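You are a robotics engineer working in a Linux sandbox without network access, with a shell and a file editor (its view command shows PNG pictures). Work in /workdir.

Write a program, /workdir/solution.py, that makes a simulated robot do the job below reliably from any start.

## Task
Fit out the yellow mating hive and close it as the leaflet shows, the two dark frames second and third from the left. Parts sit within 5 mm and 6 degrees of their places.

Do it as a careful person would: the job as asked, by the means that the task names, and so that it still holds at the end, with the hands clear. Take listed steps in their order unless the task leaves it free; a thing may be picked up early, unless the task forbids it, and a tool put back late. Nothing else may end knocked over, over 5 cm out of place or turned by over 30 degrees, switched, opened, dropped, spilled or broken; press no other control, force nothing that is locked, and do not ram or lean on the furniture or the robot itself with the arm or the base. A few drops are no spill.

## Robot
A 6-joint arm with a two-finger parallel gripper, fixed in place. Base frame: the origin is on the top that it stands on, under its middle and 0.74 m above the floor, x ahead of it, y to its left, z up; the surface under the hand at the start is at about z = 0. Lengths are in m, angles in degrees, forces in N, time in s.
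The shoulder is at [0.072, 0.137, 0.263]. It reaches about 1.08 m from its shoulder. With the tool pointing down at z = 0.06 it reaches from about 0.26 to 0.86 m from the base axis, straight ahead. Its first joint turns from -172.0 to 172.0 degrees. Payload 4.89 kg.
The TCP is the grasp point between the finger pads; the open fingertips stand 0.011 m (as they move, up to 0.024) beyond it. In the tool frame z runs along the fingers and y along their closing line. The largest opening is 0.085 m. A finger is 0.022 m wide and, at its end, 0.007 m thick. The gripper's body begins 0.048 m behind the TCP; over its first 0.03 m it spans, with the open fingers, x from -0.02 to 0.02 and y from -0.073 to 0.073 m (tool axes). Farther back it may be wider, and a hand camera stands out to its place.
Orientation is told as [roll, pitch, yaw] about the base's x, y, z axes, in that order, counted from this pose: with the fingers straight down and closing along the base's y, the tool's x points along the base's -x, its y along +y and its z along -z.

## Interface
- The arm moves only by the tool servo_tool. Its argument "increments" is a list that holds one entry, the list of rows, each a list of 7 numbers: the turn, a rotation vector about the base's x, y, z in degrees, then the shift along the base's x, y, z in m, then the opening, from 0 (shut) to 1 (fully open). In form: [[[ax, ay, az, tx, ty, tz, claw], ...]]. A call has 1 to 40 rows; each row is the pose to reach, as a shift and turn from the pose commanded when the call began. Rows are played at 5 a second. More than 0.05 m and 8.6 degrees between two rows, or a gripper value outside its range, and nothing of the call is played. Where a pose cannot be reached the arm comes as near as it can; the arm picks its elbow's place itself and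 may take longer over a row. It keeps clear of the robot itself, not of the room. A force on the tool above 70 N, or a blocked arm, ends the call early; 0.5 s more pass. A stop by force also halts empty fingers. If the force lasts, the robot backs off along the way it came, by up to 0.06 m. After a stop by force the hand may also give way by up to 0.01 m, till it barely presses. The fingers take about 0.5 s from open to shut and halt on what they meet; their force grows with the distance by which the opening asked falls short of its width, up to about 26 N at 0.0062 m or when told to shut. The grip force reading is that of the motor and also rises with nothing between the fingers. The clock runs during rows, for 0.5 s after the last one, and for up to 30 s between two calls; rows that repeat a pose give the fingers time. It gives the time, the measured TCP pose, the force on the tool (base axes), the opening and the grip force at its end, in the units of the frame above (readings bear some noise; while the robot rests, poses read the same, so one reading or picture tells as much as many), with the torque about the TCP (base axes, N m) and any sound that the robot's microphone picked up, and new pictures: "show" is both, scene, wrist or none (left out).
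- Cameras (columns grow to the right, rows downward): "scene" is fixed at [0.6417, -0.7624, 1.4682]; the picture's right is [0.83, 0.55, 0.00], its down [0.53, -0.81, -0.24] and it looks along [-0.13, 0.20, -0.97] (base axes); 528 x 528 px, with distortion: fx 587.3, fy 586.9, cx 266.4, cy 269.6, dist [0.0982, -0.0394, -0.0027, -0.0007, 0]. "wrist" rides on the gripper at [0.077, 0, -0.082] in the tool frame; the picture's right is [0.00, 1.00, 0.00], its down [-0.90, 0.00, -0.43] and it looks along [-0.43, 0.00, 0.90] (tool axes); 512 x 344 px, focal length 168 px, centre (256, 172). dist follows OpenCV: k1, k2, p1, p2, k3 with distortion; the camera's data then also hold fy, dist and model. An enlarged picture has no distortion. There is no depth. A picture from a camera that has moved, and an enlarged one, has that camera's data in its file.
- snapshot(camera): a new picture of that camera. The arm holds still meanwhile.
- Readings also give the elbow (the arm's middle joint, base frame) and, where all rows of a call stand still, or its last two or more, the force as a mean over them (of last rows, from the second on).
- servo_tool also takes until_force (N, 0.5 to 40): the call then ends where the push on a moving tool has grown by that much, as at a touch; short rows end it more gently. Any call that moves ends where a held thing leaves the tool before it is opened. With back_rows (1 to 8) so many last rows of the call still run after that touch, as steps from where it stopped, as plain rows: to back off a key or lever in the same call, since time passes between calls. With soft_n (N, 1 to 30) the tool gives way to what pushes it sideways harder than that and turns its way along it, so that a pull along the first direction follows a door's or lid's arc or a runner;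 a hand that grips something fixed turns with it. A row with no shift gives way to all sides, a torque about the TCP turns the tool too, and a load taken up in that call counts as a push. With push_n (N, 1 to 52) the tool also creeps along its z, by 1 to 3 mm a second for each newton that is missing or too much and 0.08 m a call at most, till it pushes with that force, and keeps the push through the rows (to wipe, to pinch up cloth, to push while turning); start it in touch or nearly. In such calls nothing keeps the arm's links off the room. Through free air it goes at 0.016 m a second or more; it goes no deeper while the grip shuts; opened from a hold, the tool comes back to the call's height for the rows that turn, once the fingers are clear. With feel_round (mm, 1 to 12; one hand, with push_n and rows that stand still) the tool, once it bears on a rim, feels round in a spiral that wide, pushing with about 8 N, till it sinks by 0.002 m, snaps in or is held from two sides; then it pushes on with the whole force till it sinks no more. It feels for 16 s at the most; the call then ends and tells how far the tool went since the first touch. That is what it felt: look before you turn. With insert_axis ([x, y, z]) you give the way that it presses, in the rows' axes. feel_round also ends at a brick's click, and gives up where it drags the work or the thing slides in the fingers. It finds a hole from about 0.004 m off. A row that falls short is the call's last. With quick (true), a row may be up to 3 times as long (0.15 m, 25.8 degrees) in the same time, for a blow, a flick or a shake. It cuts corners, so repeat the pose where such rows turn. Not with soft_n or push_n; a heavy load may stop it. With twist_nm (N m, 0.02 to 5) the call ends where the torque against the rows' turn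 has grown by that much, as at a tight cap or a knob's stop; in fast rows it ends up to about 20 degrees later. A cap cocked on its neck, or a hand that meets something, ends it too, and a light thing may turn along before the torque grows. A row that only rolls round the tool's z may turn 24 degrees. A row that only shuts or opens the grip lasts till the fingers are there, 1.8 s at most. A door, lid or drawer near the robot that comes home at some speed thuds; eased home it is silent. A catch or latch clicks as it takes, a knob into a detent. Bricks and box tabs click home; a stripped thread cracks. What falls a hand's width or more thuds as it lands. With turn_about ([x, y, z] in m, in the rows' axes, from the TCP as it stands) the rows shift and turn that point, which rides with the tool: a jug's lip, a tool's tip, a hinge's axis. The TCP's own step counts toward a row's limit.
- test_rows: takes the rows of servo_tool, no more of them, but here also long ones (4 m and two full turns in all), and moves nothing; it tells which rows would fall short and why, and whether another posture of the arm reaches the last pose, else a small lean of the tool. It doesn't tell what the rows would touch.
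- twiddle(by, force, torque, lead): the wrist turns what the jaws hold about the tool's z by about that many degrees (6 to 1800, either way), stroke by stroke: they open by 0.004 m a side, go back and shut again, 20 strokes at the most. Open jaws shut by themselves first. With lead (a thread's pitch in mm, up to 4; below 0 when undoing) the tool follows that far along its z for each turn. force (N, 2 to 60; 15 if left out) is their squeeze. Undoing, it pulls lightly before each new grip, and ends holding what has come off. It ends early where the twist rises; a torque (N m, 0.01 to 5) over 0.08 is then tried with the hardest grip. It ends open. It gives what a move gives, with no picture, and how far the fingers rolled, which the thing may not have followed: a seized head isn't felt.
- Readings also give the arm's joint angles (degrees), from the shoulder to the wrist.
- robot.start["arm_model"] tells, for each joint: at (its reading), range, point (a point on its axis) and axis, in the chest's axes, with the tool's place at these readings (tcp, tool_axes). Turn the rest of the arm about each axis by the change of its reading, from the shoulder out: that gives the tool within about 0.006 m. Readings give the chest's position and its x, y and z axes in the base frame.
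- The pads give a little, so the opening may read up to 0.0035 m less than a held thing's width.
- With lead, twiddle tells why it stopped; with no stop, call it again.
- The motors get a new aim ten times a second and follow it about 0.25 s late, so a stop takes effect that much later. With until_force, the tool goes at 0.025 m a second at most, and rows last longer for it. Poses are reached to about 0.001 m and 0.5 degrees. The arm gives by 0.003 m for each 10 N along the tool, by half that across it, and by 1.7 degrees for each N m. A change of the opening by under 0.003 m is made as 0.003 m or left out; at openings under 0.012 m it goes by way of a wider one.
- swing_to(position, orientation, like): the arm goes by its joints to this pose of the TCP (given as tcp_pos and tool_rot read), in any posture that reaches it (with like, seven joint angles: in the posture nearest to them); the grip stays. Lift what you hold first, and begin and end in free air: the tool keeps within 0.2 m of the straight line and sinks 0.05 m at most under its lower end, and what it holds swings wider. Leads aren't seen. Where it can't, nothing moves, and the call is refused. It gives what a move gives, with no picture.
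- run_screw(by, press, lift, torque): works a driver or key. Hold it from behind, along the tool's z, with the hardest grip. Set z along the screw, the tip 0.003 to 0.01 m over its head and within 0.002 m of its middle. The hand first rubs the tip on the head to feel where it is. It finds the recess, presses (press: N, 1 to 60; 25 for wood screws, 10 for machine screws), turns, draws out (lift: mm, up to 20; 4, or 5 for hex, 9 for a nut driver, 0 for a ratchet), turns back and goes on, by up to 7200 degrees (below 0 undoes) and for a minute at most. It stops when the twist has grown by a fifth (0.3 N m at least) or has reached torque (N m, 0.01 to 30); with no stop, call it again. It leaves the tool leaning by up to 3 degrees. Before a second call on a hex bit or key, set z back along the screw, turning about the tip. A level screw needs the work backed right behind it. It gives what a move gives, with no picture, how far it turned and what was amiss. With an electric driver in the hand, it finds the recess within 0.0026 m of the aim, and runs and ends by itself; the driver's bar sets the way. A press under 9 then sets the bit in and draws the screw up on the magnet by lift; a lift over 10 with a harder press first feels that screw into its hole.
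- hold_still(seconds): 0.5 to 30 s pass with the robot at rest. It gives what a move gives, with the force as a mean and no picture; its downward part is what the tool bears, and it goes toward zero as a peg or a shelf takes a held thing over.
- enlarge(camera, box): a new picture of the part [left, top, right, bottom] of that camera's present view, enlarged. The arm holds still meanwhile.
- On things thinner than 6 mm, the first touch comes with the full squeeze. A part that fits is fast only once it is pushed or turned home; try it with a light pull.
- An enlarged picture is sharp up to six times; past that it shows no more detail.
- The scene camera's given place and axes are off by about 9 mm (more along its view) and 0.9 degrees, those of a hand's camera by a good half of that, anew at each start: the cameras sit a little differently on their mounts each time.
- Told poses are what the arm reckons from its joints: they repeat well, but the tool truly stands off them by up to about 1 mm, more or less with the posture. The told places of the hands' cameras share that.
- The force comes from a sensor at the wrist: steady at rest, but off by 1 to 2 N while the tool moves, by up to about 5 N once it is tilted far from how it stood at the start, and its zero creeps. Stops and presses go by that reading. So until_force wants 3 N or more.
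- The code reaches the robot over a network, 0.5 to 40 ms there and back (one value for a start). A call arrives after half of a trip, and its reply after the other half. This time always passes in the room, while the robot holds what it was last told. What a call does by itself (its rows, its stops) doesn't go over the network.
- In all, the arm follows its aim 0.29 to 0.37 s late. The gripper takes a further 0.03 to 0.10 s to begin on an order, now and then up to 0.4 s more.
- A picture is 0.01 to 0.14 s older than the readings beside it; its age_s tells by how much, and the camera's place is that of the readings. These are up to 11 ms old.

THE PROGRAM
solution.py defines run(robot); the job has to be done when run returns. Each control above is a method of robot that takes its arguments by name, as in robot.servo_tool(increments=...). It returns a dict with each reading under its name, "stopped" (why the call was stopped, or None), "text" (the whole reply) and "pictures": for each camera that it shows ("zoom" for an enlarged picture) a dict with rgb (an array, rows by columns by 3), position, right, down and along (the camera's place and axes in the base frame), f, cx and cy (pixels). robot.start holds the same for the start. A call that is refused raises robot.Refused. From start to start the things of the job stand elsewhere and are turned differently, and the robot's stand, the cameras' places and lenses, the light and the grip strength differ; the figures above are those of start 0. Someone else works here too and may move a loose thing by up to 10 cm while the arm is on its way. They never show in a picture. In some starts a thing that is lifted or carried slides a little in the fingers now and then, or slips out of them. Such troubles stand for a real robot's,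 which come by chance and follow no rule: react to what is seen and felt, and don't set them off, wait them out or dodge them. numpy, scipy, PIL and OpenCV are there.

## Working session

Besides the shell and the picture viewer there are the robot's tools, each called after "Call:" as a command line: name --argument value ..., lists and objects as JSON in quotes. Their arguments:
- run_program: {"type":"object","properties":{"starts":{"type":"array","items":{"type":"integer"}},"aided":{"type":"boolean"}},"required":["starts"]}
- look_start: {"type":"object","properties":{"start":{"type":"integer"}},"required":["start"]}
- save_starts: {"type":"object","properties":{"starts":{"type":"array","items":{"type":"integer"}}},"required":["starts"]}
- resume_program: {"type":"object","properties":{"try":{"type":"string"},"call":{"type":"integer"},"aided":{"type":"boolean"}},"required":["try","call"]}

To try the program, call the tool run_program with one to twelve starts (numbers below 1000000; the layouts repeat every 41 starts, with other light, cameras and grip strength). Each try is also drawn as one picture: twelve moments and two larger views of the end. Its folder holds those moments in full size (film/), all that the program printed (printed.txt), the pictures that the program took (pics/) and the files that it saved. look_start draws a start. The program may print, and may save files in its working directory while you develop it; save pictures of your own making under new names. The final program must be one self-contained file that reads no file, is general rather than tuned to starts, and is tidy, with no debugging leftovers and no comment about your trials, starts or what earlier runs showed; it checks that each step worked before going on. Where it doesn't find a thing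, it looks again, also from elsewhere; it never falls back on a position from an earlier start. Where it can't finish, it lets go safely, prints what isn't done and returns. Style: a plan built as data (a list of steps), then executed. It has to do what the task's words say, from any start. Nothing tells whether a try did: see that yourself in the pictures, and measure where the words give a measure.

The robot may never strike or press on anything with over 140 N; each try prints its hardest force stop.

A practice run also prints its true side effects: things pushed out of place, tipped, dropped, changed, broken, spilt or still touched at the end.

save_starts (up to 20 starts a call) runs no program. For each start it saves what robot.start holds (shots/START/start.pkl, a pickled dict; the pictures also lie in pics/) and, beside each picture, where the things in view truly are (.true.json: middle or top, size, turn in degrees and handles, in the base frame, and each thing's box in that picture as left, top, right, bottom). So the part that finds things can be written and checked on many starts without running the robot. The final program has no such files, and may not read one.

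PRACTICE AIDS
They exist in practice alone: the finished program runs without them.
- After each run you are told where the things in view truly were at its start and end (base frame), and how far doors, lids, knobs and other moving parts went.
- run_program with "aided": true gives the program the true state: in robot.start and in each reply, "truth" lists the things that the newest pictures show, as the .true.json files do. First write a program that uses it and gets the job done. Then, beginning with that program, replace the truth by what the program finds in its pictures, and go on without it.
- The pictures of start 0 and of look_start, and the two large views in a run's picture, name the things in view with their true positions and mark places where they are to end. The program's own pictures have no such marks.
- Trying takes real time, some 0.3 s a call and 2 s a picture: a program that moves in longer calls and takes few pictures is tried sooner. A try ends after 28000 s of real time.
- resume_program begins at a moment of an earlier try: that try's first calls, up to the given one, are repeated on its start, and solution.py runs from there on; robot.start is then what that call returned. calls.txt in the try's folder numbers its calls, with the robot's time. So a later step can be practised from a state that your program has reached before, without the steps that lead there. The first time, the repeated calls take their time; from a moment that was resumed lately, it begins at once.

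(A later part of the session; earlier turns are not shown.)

```bash
cd /workdir && wc -l src/*.py && cat src/a_head.py src/b_geom.py src/c_colours.py src/d_shapes.py
```

```text
   25 src/a_head.py
  162 src/b_geom.py
   55 src/c_colours.py
  119 src/d_shapes.py
  168 src/e_sight.py
   89 src/f_search.py
  214 src/g_arm.py
  111 src/h_bench.py
   86 src/i_things.py
  188 src/j_find.py
  170 src/k_choose.py
  208 src/l_hands.py
  103 src/m_leaflet.py
   51 src/z_main.py
 1749 total
"""Fit out the mating hive and close it, in the order of the leaflet.

Every part is found with the wrist camera, by matching a solid model to the colours and edges
in the pictures. Grasps are chosen with a model of the arm and hand, and parts are set down by
feel. PLAN, at the end of the file, lists the steps. Lengths are in m and angles in degrees,
but the solid models are written in mm.
"""
import copy
import itertools
from collections import namedtuple
from functools import cached_property, lru_cache

import cv2
import numpy as np
from scipy.linalg import block_diag
from scipy.ndimage import distance_transform_edt, maximum_filter, minimum_filter
from scipy.spatial import ConvexHull, Delaunay
from scipy.spatial.transform import Rotation, Slerp

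MM = 0.001
UP = np.array([0.0, 0.0, 1.0])


class Trouble(Exception):
    """A step did not go as it should."""
# ---------------------------------------------------------------- poses and solids

def shift(x=0.0, y=0.0, z=0.0):
    pose = np.eye(4)
    pose[:3, 3] = x, y, z
    return pose


def turn(axis, degrees):
    i, j = {"x": (1, 2), "y": (2, 0), "z": (0, 1)}[axis]
    c, s = np.cos(np.radians(degrees)), np.sin(np.radians(degrees))
    pose = np.eye(4)
    pose[i, i], pose[i, j], pose[j, i], pose[j, j] = c, -s, s, c
    return pose


def twist(step):
    """The pose made of a shift (the first three numbers) and a rotation vector in radians."""
    pose = shift(*step[:3])
    pose[:3, :3] = Rotation.from_rotvec(step[3:]).as_matrix()
    return pose


def inverse(pose):
    result = np.eye(4)
    result[:3, :3] = pose[:3, :3].T
    result[:3, 3] = -pose[:3, :3].T @ pose[:3, 3]
    return result


def apply(pose, points):
    return np.asarray(points, float) @ pose[:3, :3].T + pose[:3, 3]


def unit(vectors):
    return vectors / np.maximum(np.linalg.norm(vectors, axis=-1, keepdims=True), 1e-12)


def heading(vector):
    return np.degrees(np.arctan2(vector[1], vector[0]))


def angle_between(a, b):
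    return np.degrees(np.arccos(np.clip(unit(np.asarray(a, float)) @ unit(np.asarray(b, float)), -1, 1)))


def rotation_between(a, b):
    """The rotation vector, in degrees about the base's axes, that turns pose a into pose b."""
    return Rotation.from_matrix(b[:3, :3] @ a[:3, :3].T).as_rotvec(degrees=True)


def box(colour, xs, ys, zs):
    return colour, np.array(list(itertools.product(xs, ys, zs)), float)


def prism(colour, axis, span, outline):
    """A convex outline in the two other axes, drawn out along the given one."""
    return colour, np.array([np.insert(np.array(corner, float), "xyz".index(axis), end)
                             for end in span for corner in outline])


def drum(colour, rings, x=0.0, y=0.0, sides=24):
    """A round solid through (diameter, height) rings."""
    angles = np.arange(sides) * 2 * np.pi / sides
    return colour, np.array([(x + d / 2 * np.cos(a), y + d / 2 * np.sin(a), z) for d, z in rings for a in angles])


def both(low, high):
    """A span and its mirror image."""
    return (low, high), (-high, -low)


class Shape:
    """A union of coloured convex solids."""

    def __init__(self, solids):
        planes, colours, edges, self.first = [], [], [], []
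        self.parts, self.solids = solids, [corners * MM for _, corners in solids]
        for (colour, _), corners in zip(solids, self.solids):
            faces = ConvexHull(corners).equations
            faces = faces[np.unique(np.round(faces * [1e3, 1e3, 1e3, 1e5]) + 0.0, axis=0, return_index=True)[1]]
            touches = (np.abs(corners @ faces[:, :3].T + faces[:, 3]) < 1e-6).astype(int)
            edges += [(corners[i], corners[j]) for i, j in np.argwhere(np.triu(touches @ touches.T >= 2, 1))]
            self.first.append(len(colours))
            planes.append(faces)
            colours += [list(COLOURS).index(colour)] * len(faces)
        self.planes, self.colours, self.edges = np.vstack(planes), np.array(colours), np.array(edges)
        self.owners = np.searchsorted(self.first, np.arange(len(colours)), side="right") - 1
        self.corners = np.vstack(self.solids)
        self.low, self.high = self.corners.min(0), self.corners.max(0)
        self.middle = (self.low + self.high) / 2
        self.radius = np.linalg.norm(self.corners - self.middle, axis=1).max()
        self.wire = np.unique(self.along_edges(0.005, ends=True)[0].round(5), axis=0)
        self.cores = np.array([corners.mean(0) for corners in self.solids])

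    def along_edges(self, spacing, ends=False):
        """Points along all edges, with the edges' directions."""
        start, run = self.edges[:, 0], self.edges[:, 1] - self.edges[:, 0]
        counts = np.maximum(1, np.round(np.linalg.norm(run, axis=1) / spacing)).astype(int)
        edge = np.repeat(np.arange(len(run)), counts + ends)
        rank = np.arange(len(edge)) - np.searchsorted(edge, edge)
        share = (rank + (0 if ends else 0.5)) / counts[edge]
        return start[edge] + run[edge] * share[:, None], unit(run[edge])

    def cast(self, origins, rays):
        """How far each ray goes till it meets the shape, and the face that it meets."""
        slope = rays @ self.planes[:, :3].T
        slope[np.abs(slope) < 1e-9] = 1e-9
        reach = -(origins @ self.planes[:, :3].T + self.planes[:, 3]) / slope
        entries = np.where(slope < 0, reach, -np.inf)
        enter = np.maximum.reduceat(entries, self.first, axis=1)
        leave = np.minimum.reduceat(np.where(slope > 0, reach, np.inf), self.first, axis=1)
        enter[(enter > leave) | (enter <= 0)] = np.inf
        return enter.min(1), np.where(self.owners == enter.argmin(1)[:, None], entries, -np.inf).argmax(1)

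    def outline(self, origin, spacing):
        """The edges that show from `origin`: points, the way across, and the colour on each side (-1 beyond)."""
        points, directions = self.along_edges(spacing)
        ranges = np.linalg.norm(points - origin, axis=1)
        across = unit(np.cross(points - origin, directions))
        shows, adjoins, faces = True, False, []
        for side in (-8e-5, 8e-5):
            reach, face = self.cast(origin, unit(points + side * across - origin))
            in_plane = np.abs((points * self.planes[face, :3]).sum(1) + self.planes[face, 3]) < 2e-5
            here = in_plane & (np.abs(reach - ranges) < 0.002)
            shows, adjoins = shows & (here | (reach > ranges)), adjoins | here
            faces.append(np.where(np.isfinite(reach), face, -1))
        faces = np.column_stack(faces)
        colours = np.where(faces < 0, -1, self.colours[faces])
        smooth = (colours[:, 0] == colours[:, 1]) & (self.planes[faces, :3].prod(1).sum(1) > 0.88)
        keep = shows & adjoins & ~smooth
        return points[keep], across[keep], colours[keep]

    def distance(self, points):
        """A lower bound on each point's distance from the shape, negative inside it."""
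        heights = points @ self.planes[:, :3].T + self.planes[:, 3]
        return np.maximum.reduceat(heights, self.first, axis=1).min(1)


def joined(bodies):
    """One shape made of several (shape, pose) bodies."""
    return Shape([(colour, apply(pose, corners * MM) / MM) for shape, pose in bodies for colour, corners in shape.parts])


def gap(shape_a, pose_a, shape_b, pose_b, enough=0.02):
    """The clearance between two shapes, counted up to `enough`."""
    least = enough
    relative = inverse(pose_b) @ pose_a
    corners = apply(relative, shape_a.corners)
    if (corners.min(0) > shape_b.high + enough).any() or (corners.max(0) < shape_b.low - enough).any():
        return least
    for points, shape in ((apply(relative, shape_a.wire), shape_b), (apply(inverse(relative), shape_b.wire), shape_a)):
        near = ((points > shape.low - enough) & (points < shape.high + enough)).all(1)
        if near.any():
            least = min(least, shape.distance(points[near]).min())
    return least


def overlap(shape_a, pose_a, shape_b, pose_b):
    """Whether two shapes run into each other by more than errors of sight account for."""
    return (gap(shape_a, pose_a, shape_b, pose_b, MM) < -0.0045
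            or shape_b.distance(apply(inverse(pose_b) @ pose_a, shape_a.cores)).min() < -0.003)


# ---------------------------------------------------------------- colours

# Each colour: how much it scatters, and its RGB values from shade to full light.
COLOURS = {
    "table": (1.0, [(82, 70, 52), (222, 205, 181)]),
    "white": (1.0, [(71, 70, 60), (252, 250, 236), (255, 255, 255)]),
    "black": (1.2, [(0, 0, 0), (45, 48, 48)]),
    "dark": (1.0, [(26, 16, 2), (50, 35, 12), (84, 65, 37), (110, 90, 62)]),
    "brown": (1.2, [(58, 35, 3), (95, 60, 18), (145, 100, 50)]),
    "comb": (1.0, [(31, 16, 0), (73, 51, 13)]),
    "pale": (1.3, [(62, 45, 6), (108, 80, 24), (143, 112, 52), (170, 145, 97), (250, 220, 158)]),
    "cork": (1.2, [(127, 95, 43), (153, 120, 68), (180, 140, 81), (203, 157, 90)]),
    "wax": (1.6, [(71, 55, 3), (132, 105, 17), (173, 143, 50)]),
    "yellow": (1.5, [(82, 58, 1), (140, 108, 6), (190, 152, 20), (230, 192, 48)]),
    "orange": (1.8, [(48, 22, 0), (135, 86, 9), (209, 133, 19), (250, 170, 35)]),
    "red": (3.5, [(80, 14, 2), (148, 39, 21), (173, 54, 40), (186, 91, 86)]),
    "green": (1.5, [(0, 10, 0), (0, 27, 4), (28, 69, 27), (74, 132, 86)]),
    "pine": (1.3, [(12, 30, 5), (33, 64, 38), (53, 90, 66), (102, 127, 112)]),
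    "blue": (1.3, [(28, 33, 30), (70, 76, 76), (146, 161, 168), (181, 197, 203)]),
    "cloth": (3.0, [(20, 59, 83), (62, 110, 143), (96, 152, 194)]),
}
TABLE_TINT = np.array([167, 155, 136])
COLOUR_AXES = np.array([[0, 1, 0], [0, 1, -1], [1, -1, 0]]) / np.array([[14.0], [6.0], [4.0]])


def likeness(rgb):
    """How like each of the colours each RGB value is, from 0 to 1."""
    seen = (rgb @ COLOUR_AXES.T).astype(np.float32)
    result = np.zeros((len(seen), len(COLOURS)), np.float32)
    for number, (scatter, shades) in enumerate(COLOURS.values()):
        shades = (shades @ COLOUR_AXES.T).astype(np.float32)
        for start, run in zip(shades, np.diff(shades, axis=0)):
            miss = seen - start - np.clip((seen - start) @ run / (run @ run), 0, 1)[:, None] * run
            result[:, number] = np.maximum(result[:, number], (1 + (miss ** 2).sum(1) / (3 * scatter ** 2)) ** -2.5)
    return result


def white_balance(rgb):
    """The gains that give the commonest light tint in a sample of pixels the colour of the table."""
    light = rgb[(rgb[:, 1] > 115) & (rgb.max(1) < 250) & (rgb.min(1) > 60)]
    wanted = np.log(TABLE_TINT / light)
    wanted -= wanted[:, [1]]
    trials = np.array([(r, 0, b) for r, b in itertools.product(np.arange(-0.12, 0.12, 0.006), repeat=2)])
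    votes = [np.exp(-((wanted - trial) ** 2).sum(1) / 0.02 ** 2).sum() + 1 for trial in trials]
    return np.exp(trials[np.argmax(votes * np.exp(-(trials ** 2).sum(1) / 0.14 ** 2))])


def make_palette(gains):
    """For 64 levels of red, green and blue: the chance that a pixel shows each of the colours."""
    levels = np.arange(64) * 4 + 1.5
    like = likeness(np.stack(np.meshgrid(levels, levels, levels, indexing="ij"), -1).reshape(-1, 3) * gains)
    second, best = np.sort(like, axis=1)[:, -2:, None].transpose(1, 0, 2)
    return like / (like + 0.5 * np.where(like == best, second, best) + 0.02)


# ---------------------------------------------------------------- what the things look like

NOTCHES = [-97.1 + 31.06 * i for i in range(5)]
EXCLUDER_NOTCH, FEEDER_X, ENTRANCE_X = 56.1, 91.0, -35.0
FLOOR_Z, RIM_Z, SPACER_Z, LEDGE_Z = 12.0, 98.0, 104.3, 110.6
BIG_HOLE_X, SMALL_HOLE_X = 90.0, -50.6


def hive_solids():
    """The hive body: x runs to the right for someone who faces the entrance, y away from them."""
    solids = [box("pale", (-125, 125), (-62.4, 62.4), (0, FLOOR_Z)),
              box("pale", (ENTRANCE_X - 50, ENTRANCE_X + 50), (-100, -62.4), (0, FLOOR_Z))]
    stops = [-113] + [x + side for x in NOTCHES for side in (-8.8, 8.8)]
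    stops += [EXCLUDER_NOTCH - 6.8, EXCLUDER_NOTCH + 6.8, 113]
    for sign in (-1, 1):
        wall = sign * 52.1, sign * 62.4
        solids.append(box("yellow", (-115, 115), wall, (FLOOR_Z, RIM_Z)))
        solids.append(box("yellow", (sign * 115, sign * 125), (-62.4, 62.4), (FLOOR_Z, LEDGE_Z)))
        lip = [(121.1, LEDGE_Z), (125, LEDGE_Z), (125, 117.8), (123.9, 117.8), (121.1, 114)]
        solids.append(prism("yellow", "y", (-62.4, 62.4), [(sign * x, z) for x, z in lip]))
        post = [(58.5, RIM_Z), (62.4, RIM_Z), (62.4, 117.8), (61.5, 117.8), (58.5, 114)]
        solids += [prism("yellow", "x", xs, [(sign * y, z) for y, z in post]) for xs in both(110, 121.1)]
        for a, b in zip(stops[::2], stops[1::2]):
            solids.append(prism("pale", "y", wall, [(a, RIM_Z), (b, RIM_Z), (b, 101), (b - 3, SPACER_Z),
                                                    (a + 3, SPACER_Z), (a, 101)]))
        guide = [(25.8, FLOOR_Z), (32.1, FLOOR_Z), (32.1, 48.3), (28.3, 48.3), (25.8, 45.5)]
        solids.append(prism("pale", "y", (-73.5, -62.4), [(ENTRANCE_X + sign * x, z) for x, z in guide]))
        solids.append(prism("pale", "x", (ENTRANCE_X + sign * 19, ENTRANCE_X + sign * 25.8),
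                            [(-73.5, FLOOR_Z), (-69.4, FLOOR_Z), (-69.4, 45.5), (-72, 48.3), (-73.5, 48.3)]))
    colour, disc = drum("cloth", [(40, -62.9), (40, -62.4)], 60.2, 53, sides=16)
    return solids + [(colour, disc[:, [0, 2, 1]])]


def sheet_solids():
    """The leaflet's sheet, in strips; it leans back by 30 degrees."""
    face = np.linspace((-96.8, 2.8), (53.3, 265.4), 4)
    return [prism("white", "x", (-210, 210), [a, b, b + (2.9, -1.6), a + (2.9, -1.6)]) for a, b in zip(face, face[1:])]


RACK_NOTCHES = [-112.5 + 45 * i for i in range(6)]


def rack_solids():
    solids = [box("dark", (-149, 149), (-249, 71), (0, 8))]
    for ys in both(51.5, 62):
        solids.append(box("dark", (-134, 134), ys, (79, 92)))
        solids += [box("dark", (x - 13.5, x + 13.5), ys, (92, 99)) for x in range(-90, 91, 45)]
        solids += [box("dark", xs, ys, (8, 99)) for xs in both(120, 134)]
    return solids


HIVE = Shape(hive_solids())
SHEET = Shape(sheet_solids())
LEAFLET = Shape(sheet_solids() + [box("white", (-210, 210), (-95, 96), (0, 4))]
                + [prism("white", "x", xs, [(-93, 4), (96, 4), (26, 213)]) for xs in both(124, 127)])
RACK = Shape(rack_solids())
TRAY = Shape([box("dark", (-149, 149), (-159.6, 159.6), (0, 8)), drum("dark", [(26, 8), (26, 53.5)], 35.5, 119, 16),
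              drum("black", [(13, 53.5), (13, 53.6)], 35.5, 119, 16)]
             + [box("dark", (16, 75), (25 + a, 25 + b), (8, 25)) for a, b in both(3, 8.8)])
BASIN = Shape([box("white", (-140, 140), (-105, 105), (0, 5)), drum("cloth", [(150, 5), (130, 50)], sides=8)]
              + [box("white", (-145, 145), ys, (5, 98)) for ys in both(105, 111)]
              + [box("white", xs, (-105, 105), (5, 98)) for xs in both(140, 146)])
STAND = Shape([box("black", (-140, 153), (-217, 137), (65, 100)), drum("black", [(260, 0), (260, 70)], sides=12),
               drum("black", [(180, 100), (150, 330)], 60, 0, 12)])
POST = Shape([drum("black", [(52, 100), (52, 1100)], -88, -170, 12)])
FIXTURES = [(POST, np.eye(4)), (STAND, np.eye(4))]
UPPER_LIMB = Shape([drum("white", [(120, -490), (120, 65)], 0, 138, 8), box("black", (-60, 60), (0, 205), (-485, -365))])
SLIDE = Shape([box("red", (-25, 25), (-4.8, 0), (9.4, 50)), box("red", (-7.5, 7.5), (-27.7, -4.8), (34.3, 50))]
              + [prism("red", "y", (-4.8, 0), [(k * 6, 9.4), (k * 25, 9.4), (k * 25, 1.5), (k * 23.5, 0), (k * 6, 0)])
                 for k in (-1, 1)])
FEEDER = Shape([box("green", (-20.5, 20.5), (-50, 50), (0, 3)), box("green", (-17.5, 17.5), (-5, 5), (3, 96))]
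               + [box("green", xs, (-50, 50), (3, 60)) for xs in both(17.5, 20.5)]
               + [box("green", (-17.5, 17.5), ys, (3, 60)) for ys in both(47, 50)])
CANDY = Shape([box("white", (-14.2, 14.2), (-16.7, 16.7), (0, 89.7))])
EXCLUDER = Shape([box("blue", (-6, 6), (-60, 60), (82, 94)), box("blue", (-1.5, 1.5), (-50, 50), (0, 82))])
PALE_FRAME = Shape([box("pale", (-8, 8), (-60, 60), (76, 88)), box("pale", (-6, 6), (-49, 49), (0, 6)),
                    box("wax", (-3, 3), (-43, 43), (6, 76))] + [box("pale", (-6, 6), ys, (6, 76)) for ys in both(43, 49)])
DARK_FRAME = Shape([box("brown", (-8, 8), (-60, 60), (76, 88)), box("comb", (-6, 6), (-49, 49), (0, 76))])
CROWN = Shape([box("pale", (-120, 120), (-57.5, 57.5), (0, 8)), box("brown", (-20, 34), (-8, 8), (8, 22)),
               drum("dark", [(24, -0.05), (24, 8.05)], BIG_HOLE_X, sides=16),
               drum("dark", [(14, -0.05), (14, 8.05)], SMALL_HOLE_X, sides=16)])
CORK = Shape([drum("cork", [(32, 6), (32, 19.5), (29.5, 21)]), drum("cork", [(21, 0), (22, 6)])])
CAGE = Shape([drum("orange", [(22, 44), (22, 56.5), (19, 58)]), drum("orange", [(12, 0), (12, 44)], sides=16)])
ROOF = Shape([box("pine", (-134, 134), (-71.5, 71.5), (42, 47)), box("pale", (-93, 93), (-9, 9), (47, 62))]
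             + [box("pine", xs, (-71.5, 71.5), (0, 42)) for xs in both(129, 134)]
             + [box("pine", (-129, 129), ys, (0, 42)) for ys in both(66.5, 71.5)])

FULL_OPENING = 0.085


def fingertip(opening):
    """How far the fingertips stand beyond the TCP: they swing forward as they shut."""
    return np.sqrt(0.0571 ** 2 - (opening / 2 - 0.005) ** 2) - 0.0323


@lru_cache(maxsize=None)
def hand_shape(opening_mm):
    half, tip = opening_mm / 2, fingertip(opening_mm * MM) / MM
    solids = [box("black", (-30, 30), (-38, 38), (-100, -64)), drum("black", [(80, -150), (80, -100)], sides=12),
              box("black", (40, 100), (-45, 45), (-120, -80))]
    for sign in (-1, 1):
        for width, outline in (
                (11, [(half, tip), (half + 7, tip), (half + 8, tip - 37.5), (half, tip - 37.5)]),
                (11, [(half + 7, tip - 8), (half + 12.5, tip - 10), (half + 30, tip - 50), (half + 1, tip - 50)]),
                (19.5, [(half + 2, tip - 41), (half + 14, tip - 41), (20, -82), (6, -76)]),
                (14, [(half + 29, tip - 48), (half + 16, tip - 52), (30, -92), (66 + half / 6, -92), (66 + half / 6, -70)])):
            solids.append(prism("black", "x", (-width, width), [(sign * y, z) for y, z in outline]))
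    return Shape(solids)


def hand(opening):
    return hand_shape(round(opening / MM))


PAD_FACE = [(-11, -26.9), (11, -26.9), (11, 8.6), (9, 10.6), (-9, 10.6), (-11, 8.6)]
OPEN_PADS = Shape([prism(colour, "y", ys, PAD_FACE) for colour, span in (("black", (42.65, 43.9)), ("blue", (43.9, 50.1)))
                   for ys in both(*span)])
```

```bash
cd /workdir && cat src/e_sight.py src/f_search.py
```

```text
# ---------------------------------------------------------------- matching solids to pictures

class Camera:
    """What is learnt about the wrist camera: how it sits on its mount, and its colour cast."""

    AS_MOUNTED = np.diag(np.array([6 * MM] * 3 + [0.008] * 3) ** -2.0)

    def __init__(self, picture):
        self.size, self.focal = np.array(picture["rgb"].shape[1::-1]), picture["f"]
        self.correction, self.certainty, self.palette = np.zeros(6), self.AS_MOUNTED, None

    def balance(self, views):
        """Learn the colour cast from the table top in these views."""
        ground = np.array([(r * np.cos(a), r * np.sin(a), 0) for r in np.arange(0.3, 0.95, 0.015)
                           for a in np.radians(np.arange(-80, 30, 1.5))])
        samples = [view.sample(view.project(ground)[None], 1)[0, view.frames(view.project(ground))] for view in views]
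        self.palette = make_palette(white_balance(np.vstack(samples)))

    def chances(self, rgb, colours):
        """The chance that each pixel shows the colour of that number."""
        code = np.clip(rgb, 0, 255).astype(np.int32) >> 2
        return self.palette[code[..., 0] << 12 | code[..., 1] << 6 | code[..., 2], colours]


class View:
    """A picture, with the place it was taken from and the hand (and its load) in the foreground."""

    def __init__(self, picture, camera, foreground):
        self.camera, self.foreground, self.rgb = camera, foreground, picture["rgb"]
        self.focal, self.centre = picture["f"], np.array([picture["cx"], picture["cy"]]) - 0.5
        self.size = np.array(self.rgb.shape[1::-1])
        self.mount = shift(*picture["position"])
        axes = np.column_stack([picture[axis] for axis in ("right", "down", "along")])
        self.mount[:3, :3] = Rotation.from_matrix(axes).as_matrix()
        self.blurs = {}

    @property
    def pose(self):
        return self.mount @ twist(self.camera.correction)

    def in_front_of(self, shape):
        return [body for body in self.foreground if body[0] is not shape]

    def project(self, points):
        local = apply(inverse(self.pose), points)
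        return self.centre + self.focal * local[..., :2] / np.maximum(local[..., 2:], 1e-4)

    def frames(self, pixels, margin=3):
        return ((pixels > margin) & (pixels < self.size - 1 - margin)).all(-1)

    @cached_property
    def free_range(self):
        """For blocks of 8 by 8 pixels: how far the view is free of the foreground."""
        columns, rows = np.meshgrid(*(np.arange(0, size, 8) + 3.5 for size in self.size))
        rays = unit(np.column_stack([(np.column_stack([columns.ravel(), rows.ravel()]) - self.centre) / self.focal,
                                     np.ones(rows.size)]))
        eyes = [(shape, inverse(pose) @ self.pose) for shape, pose in self.foreground]
        ranges = np.min([shape.cast(eye[:3, 3], rays @ eye[:3, :3].T)[0] for shape, eye in eyes], axis=0)
        return minimum_filter(ranges.reshape(rows.shape), 3)

    def shows(self, points, pixels):
        blocks = pixels.clip(0, self.size - 1).astype(int) // 8
        ranges = np.linalg.norm(points - self.mount[:3, 3], axis=-1)
        return self.frames(pixels) & (ranges < self.free_range[blocks[..., 1], blocks[..., 0]])

    def sample(self, pixels, blur):
        blur = round(max(blur, 0.6), 1)
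        if blur not in self.blurs:
            self.blurs[blur] = cv2.GaussianBlur(self.rgb.astype(np.float32), (0, 0), blur)
        return cv2.remap(self.blurs[blur], pixels.astype(np.float32), None, cv2.INTER_CUBIC,
                         borderMode=cv2.BORDER_REPLICATE)


def unhidden(points, origin, bodies):
    """Which of the points show from `origin` past the (shape, pose) bodies."""
    free = np.ones(len(points), bool)
    ranges = np.linalg.norm(points - origin, axis=1)
    rays = unit(points - origin)
    for shape, pose in bodies:
        middle = apply(pose, shape.middle) - origin
        near = free & (np.linalg.norm(np.cross(rays, middle), axis=1) < shape.radius)
        if near.any():
            free[near] = shape.cast(apply(inverse(pose), origin), rays[near] @ pose[:3, :3])[0] > ranges[near] - MM
    return free


def visible_edges(view, shape, pose, others):
    origin = view.pose[:3, 3]
    pixel = np.linalg.norm(apply(pose, shape.middle) - origin) / view.focal
    points, across, colours = shape.outline(apply(inverse(pose), origin), max(4 * pixel, shape.radius / 40))
    keep = view.frames(view.project(apply(pose, points)))
    keep[keep] = unhidden(apply(pose, points[keep]), origin, view.in_front_of(shape) + others)
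    return points[keep], across[keep], colours[keep]


def seek_edges(view, pixels, normals, colours, width):
    """Along each normal: how far off an edge between the expected colours lies, how sure that is, and how well lit."""
    step = max(0.5, width / 4)
    offsets = step * np.arange(-14, 15)
    lines = pixels[:, None] + offsets[:, None] * normals[:, None]
    aside = 1.5 * step * normals[:, None, ::-1] * [1, -1]
    profile = sum(view.sample(lines + k * aside, 0.7 * step) for k in (-1, 0, 1)) / 3
    slope = np.linalg.norm(profile[:, 2:] - profile[:, :-2], axis=2)
    before, here, after = slope[:, 2:-4], slope[:, 3:-3], slope[:, 4:-2]
    at = offsets[4:-4] + step * np.clip(0.5 * (before - after) / np.minimum(before - 2 * here + after, -1e-6), -1, 1)
    strength = np.where((here > before) & (here >= after), here ** 2 / (here ** 2 + 7 ** 2), 0)
    reach = int(np.clip(round(2 / step), 2, 4))
    agreement = 1.0
    for side, seen in enumerate((profile[:, 4 - reach:25 - reach], profile[:, 4 + reach:25 + reach])):
        chance = view.camera.chances(seen, colours[:, [side]].clip(0) + (colours[:, [side]] < 0) * colours[:, [1 - side]])
        agreement = agreement * np.where(colours[:, [side]] < 0, 1 - 0.75 * chance, 0.05 + 0.95 * chance)
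    weights = strength * agreement * np.exp(-0.5 * (at / width) ** 2)
    light = np.clip((profile[:, 14 - reach:15 + reach].max((1, 2)) - 45) / 70, 0.08, 1)
    return (weights * at).sum(1) / (weights.sum(1) + 1e-9), weights.max(1), light


Match = namedtuple("Match", "pose quality")


def fit(shape, pose, views, leeway, reach, others=(), pivot=None, calibrate=False):
    """Move the shape till its edges lie on those in the views.

    `leeway` is how far it may be off, in three shifts (mm) and three turns along and about the axes
    of `pivot`; `reach` is how far edges are first looked for. With `calibrate`, the camera's mount
    is fitted too.
    """
    camera, others = views[0].camera, list(others)
    pivot = shift(*apply(pose, shape.middle)) if pivot is None else pivot
    axes, hinge = pivot[:3, :3], apply(inverse(pose), pivot[:3, 3])
    prior = block_diag(np.diag(np.multiply(leeway, [MM] * 3 + [np.radians(1)] * 3) ** -2.0),
                       camera.certainty * (1 if calibrate else 1e10))
    moved = np.zeros(12)
    widths = list(np.geomspace(reach, 0.4 * MM, 2 + int(2.5 * np.log(reach / (0.4 * MM))))) + [0.4 * MM]
    for round_, width in enumerate([reach] + widths):
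        if round_ % 3 == 0:
            edges = [visible_edges(view, shape, pose, others) for view in views]
        middle = apply(pose, hinge)
        normal, pull, scores = prior.copy(), -prior @ moved, [np.zeros((0, 2))]
        for view, (points, across, colours) in zip(views, edges):
            if len(points) < 4:
                continue
            points, across = apply(pose, points), across @ pose[:3, :3].T
            eye = view.pose
            pixel = np.linalg.norm(points - eye[:3, 3], axis=1).mean() / view.focal
            pixels = view.project(points)
            motion = (view.project(points + 1e-5 * across) - pixels) / 1e-5
            tangent = view.project(points + 1e-5 * np.cross(across, unit(points - eye[:3, 3]))) - pixels
            normals = unit(tangent[:, ::-1] * [1, -1])
            gain = (motion * normals).sum(1)
            normals, gain = normals * np.sign(gain)[:, None], np.abs(gain)
            offsets, sure, light = seek_edges(view, pixels, normals, colours, max(width / pixel, 1.2))
            rows = np.hstack([across @ axes, np.cross(points - middle, across) @ axes,
                              -across @ eye[:3, :3], -np.cross(points - eye[:3, 3], across) @ eye[:3, :3]])
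            noise = (0.6 * pixel) ** 2 + (0.3 * MM) ** 2 + (0.5 * width) ** 2
            weights = sure / (sure + 0.2) * min(1, 60 / len(points)) / noise
            normal += rows.T @ (rows * weights[:, None])
            pull += rows.T @ (weights * offsets / gain)
            scores.append(np.column_stack([sure * light, light])[colours[:, 0] != colours[:, 1]])
        step = np.linalg.solve(normal, pull)
        moved += step
        pose = shift(*middle) @ twist(np.concatenate([axes @ step[:3], axes @ step[3:6]])) @ shift(*-middle) @ pose
        if calibrate:
            camera.correction = camera.correction + step[6:]
            camera.certainty = np.linalg.inv(np.linalg.inv(normal)[6:, 6:])
    found, expected = np.vstack(scores).sum(0)
    return Match(pose, found / (expected + 5))


# ---------------------------------------------------------------- searching the table top

def resting(shape, attitude):
    """The pose of a shape in that attitude, with its middle over the origin and its foot at z = 0."""
    middle = apply(attitude, shape.middle)
    return shift(-middle[0], -middle[1], -apply(attitude, shape.corners)[:, 2].min()) @ attitude


def template(shape, pose, cell):
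    """Weighted points that should show a colour, and points round the outline that should not."""
    count = int(shape.radius / cell) + 3
    grid = np.mgrid[-count:count + 1, -count:count + 1, 2:3].reshape(3, -1).T * [cell, cell, shape.radius]
    eyes = [shift(*apply(pose, shape.middle)) @ turn("z", azimuth) @ turn("x", lean)
            for azimuth, lean in [(0, 0)] + [(azimuth, 30) for azimuth in range(0, 360, 60)]]
    surface = []
    for eye in eyes:
        local = inverse(pose) @ eye
        reach, face = shape.cast(apply(local, grid), np.tile(-local[:3, 2], (len(grid), 1)))
        hit = np.isfinite(reach)
        surface.append(np.column_stack([apply(eye, grid[hit]) - reach[hit, None] * eye[:3, 2], shape.colours[face[hit]]]))
    top, around = surface[0], apply(eyes[0], grid)[:, :2]
    apart = np.linalg.norm(around[:, None] - top[:, :2], axis=2)
    ring = (apart.min(1) > 1.2 * cell) & (apart.min(1) < 2.6 * cell)
    outside = np.column_stack([around[ring], top[apart[ring].argmin(1), 2:]])
    inside = top[apart[ring].min(0) < 3.7 * cell]
    groups = [np.random.default_rng(0).permutation(group)[:120] for group in (np.vstack(surface), inside, outside)]
    weights = [np.full(len(group), weight / len(group)) for group, weight in zip(groups, (0.5, 0.5, -0.7))]
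    return np.vstack(groups)[:, :3], np.vstack(groups)[:, 3].astype(int), np.concatenate(weights)


def colour_slice(views, xs, ys, height, colour):
    """The chance of a colour at each point of a level plane, as a mean over the views."""
    plane = np.stack(np.broadcast_arrays(xs[:, None], ys, height), axis=-1)
    total, count = 0.0, 0.8
    for view in views:
        pixels = view.project(plane).clip(-9, 9999)
        shows = view.shows(plane, pixels)
        total, count = total + shows * view.camera.chances(view.sample(pixels, 0.7), colour), count + shows
    return (total / count).astype(np.float32)


def search(shape, attitudes, views, centre, span, floor, most):
    """The likeliest poses of a shape that rests at the height `floor`, within `span` of `centre`."""
    cell = np.clip(shape.radius / 13, 0.0025, 0.012)
    inner, margin = int(span / cell), int(shape.radius / cell) + 5
    xs, ys = (middle + cell * np.arange(-inner - margin, inner + margin + 1) for middle in centre[:2])
    layer = lru_cache(None)(lambda level, colour: colour_slice(views, xs, ys, floor + level * 2 * cell, colour))
    found = []
    for attitude in attitudes:
        pose = resting(shape, attitude)
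        points, colours, weights = template(shape, pose, cell)
        layers = [weight * layer(level, colour) for level, colour, weight
                  in zip(np.round(points[:, 2] / (2 * cell)), colours, weights)]
        yaws = np.arange(0, 360, 8)
        scores = np.zeros((len(yaws), 2 * inner + 1, 2 * inner + 1), np.float32)
        for score, yaw in zip(scores, yaws):
            for image, (i, j) in zip(layers, np.round(apply(turn("z", yaw), points)[:, :2] / cell).astype(int) + margin):
                score += image[i:i + 2 * inner + 1, j:j + 2 * inner + 1]
        peaks = np.argwhere((scores == maximum_filter(scores, (7, 9, 9), mode=("wrap", "nearest", "nearest"))) & (scores > 0.06))
        found += [(scores[k, i, j], shift(xs[i + margin], ys[j + margin], floor) @ turn("z", yaws[k]) @ pose)
                  for k, i, j in peaks]
    poses = []
    for _, pose in sorted(found, key=lambda item: -item[0]):
        if len(poses) < most and all(misfit(shape, pose, other) > 1.7 * cell for other in poses):
            poses.append(pose)
    return poses


def misfit(shape, pose, other):
    """How far the shape in one pose sticks out of itself in the other; none for a turn that it is alike in."""
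    return shape.distance(apply(inverse(other) @ pose, shape.corners)).max()


def cover(shape, pose, views, others=()):
    """How far the surface of a shape has its own colours in the views, from 0 to 1."""
    chances = [np.zeros(3)]
    for view in views:
        eye = view.pose[:3, 3]
        aims = np.random.default_rng(0).uniform(shape.low, shape.high, (150, 3))
        rays = unit(aims - apply(inverse(pose), eye))
        reach, face = shape.cast(apply(inverse(pose), eye), rays)
        hit = np.isfinite(reach)
        points, colours = eye + reach[hit, None] * rays[hit] @ pose[:3, :3].T, shape.colours[face[hit]]
        keep = view.frames(view.project(points)) & unhidden(points, eye, view.in_front_of(shape) + list(others))
        if keep.any():
            chances.append(view.camera.chances(view.sample(view.project(points[keep])[None], 0.7)[0], colours[keep]))
    return np.concatenate(chances).mean()
```

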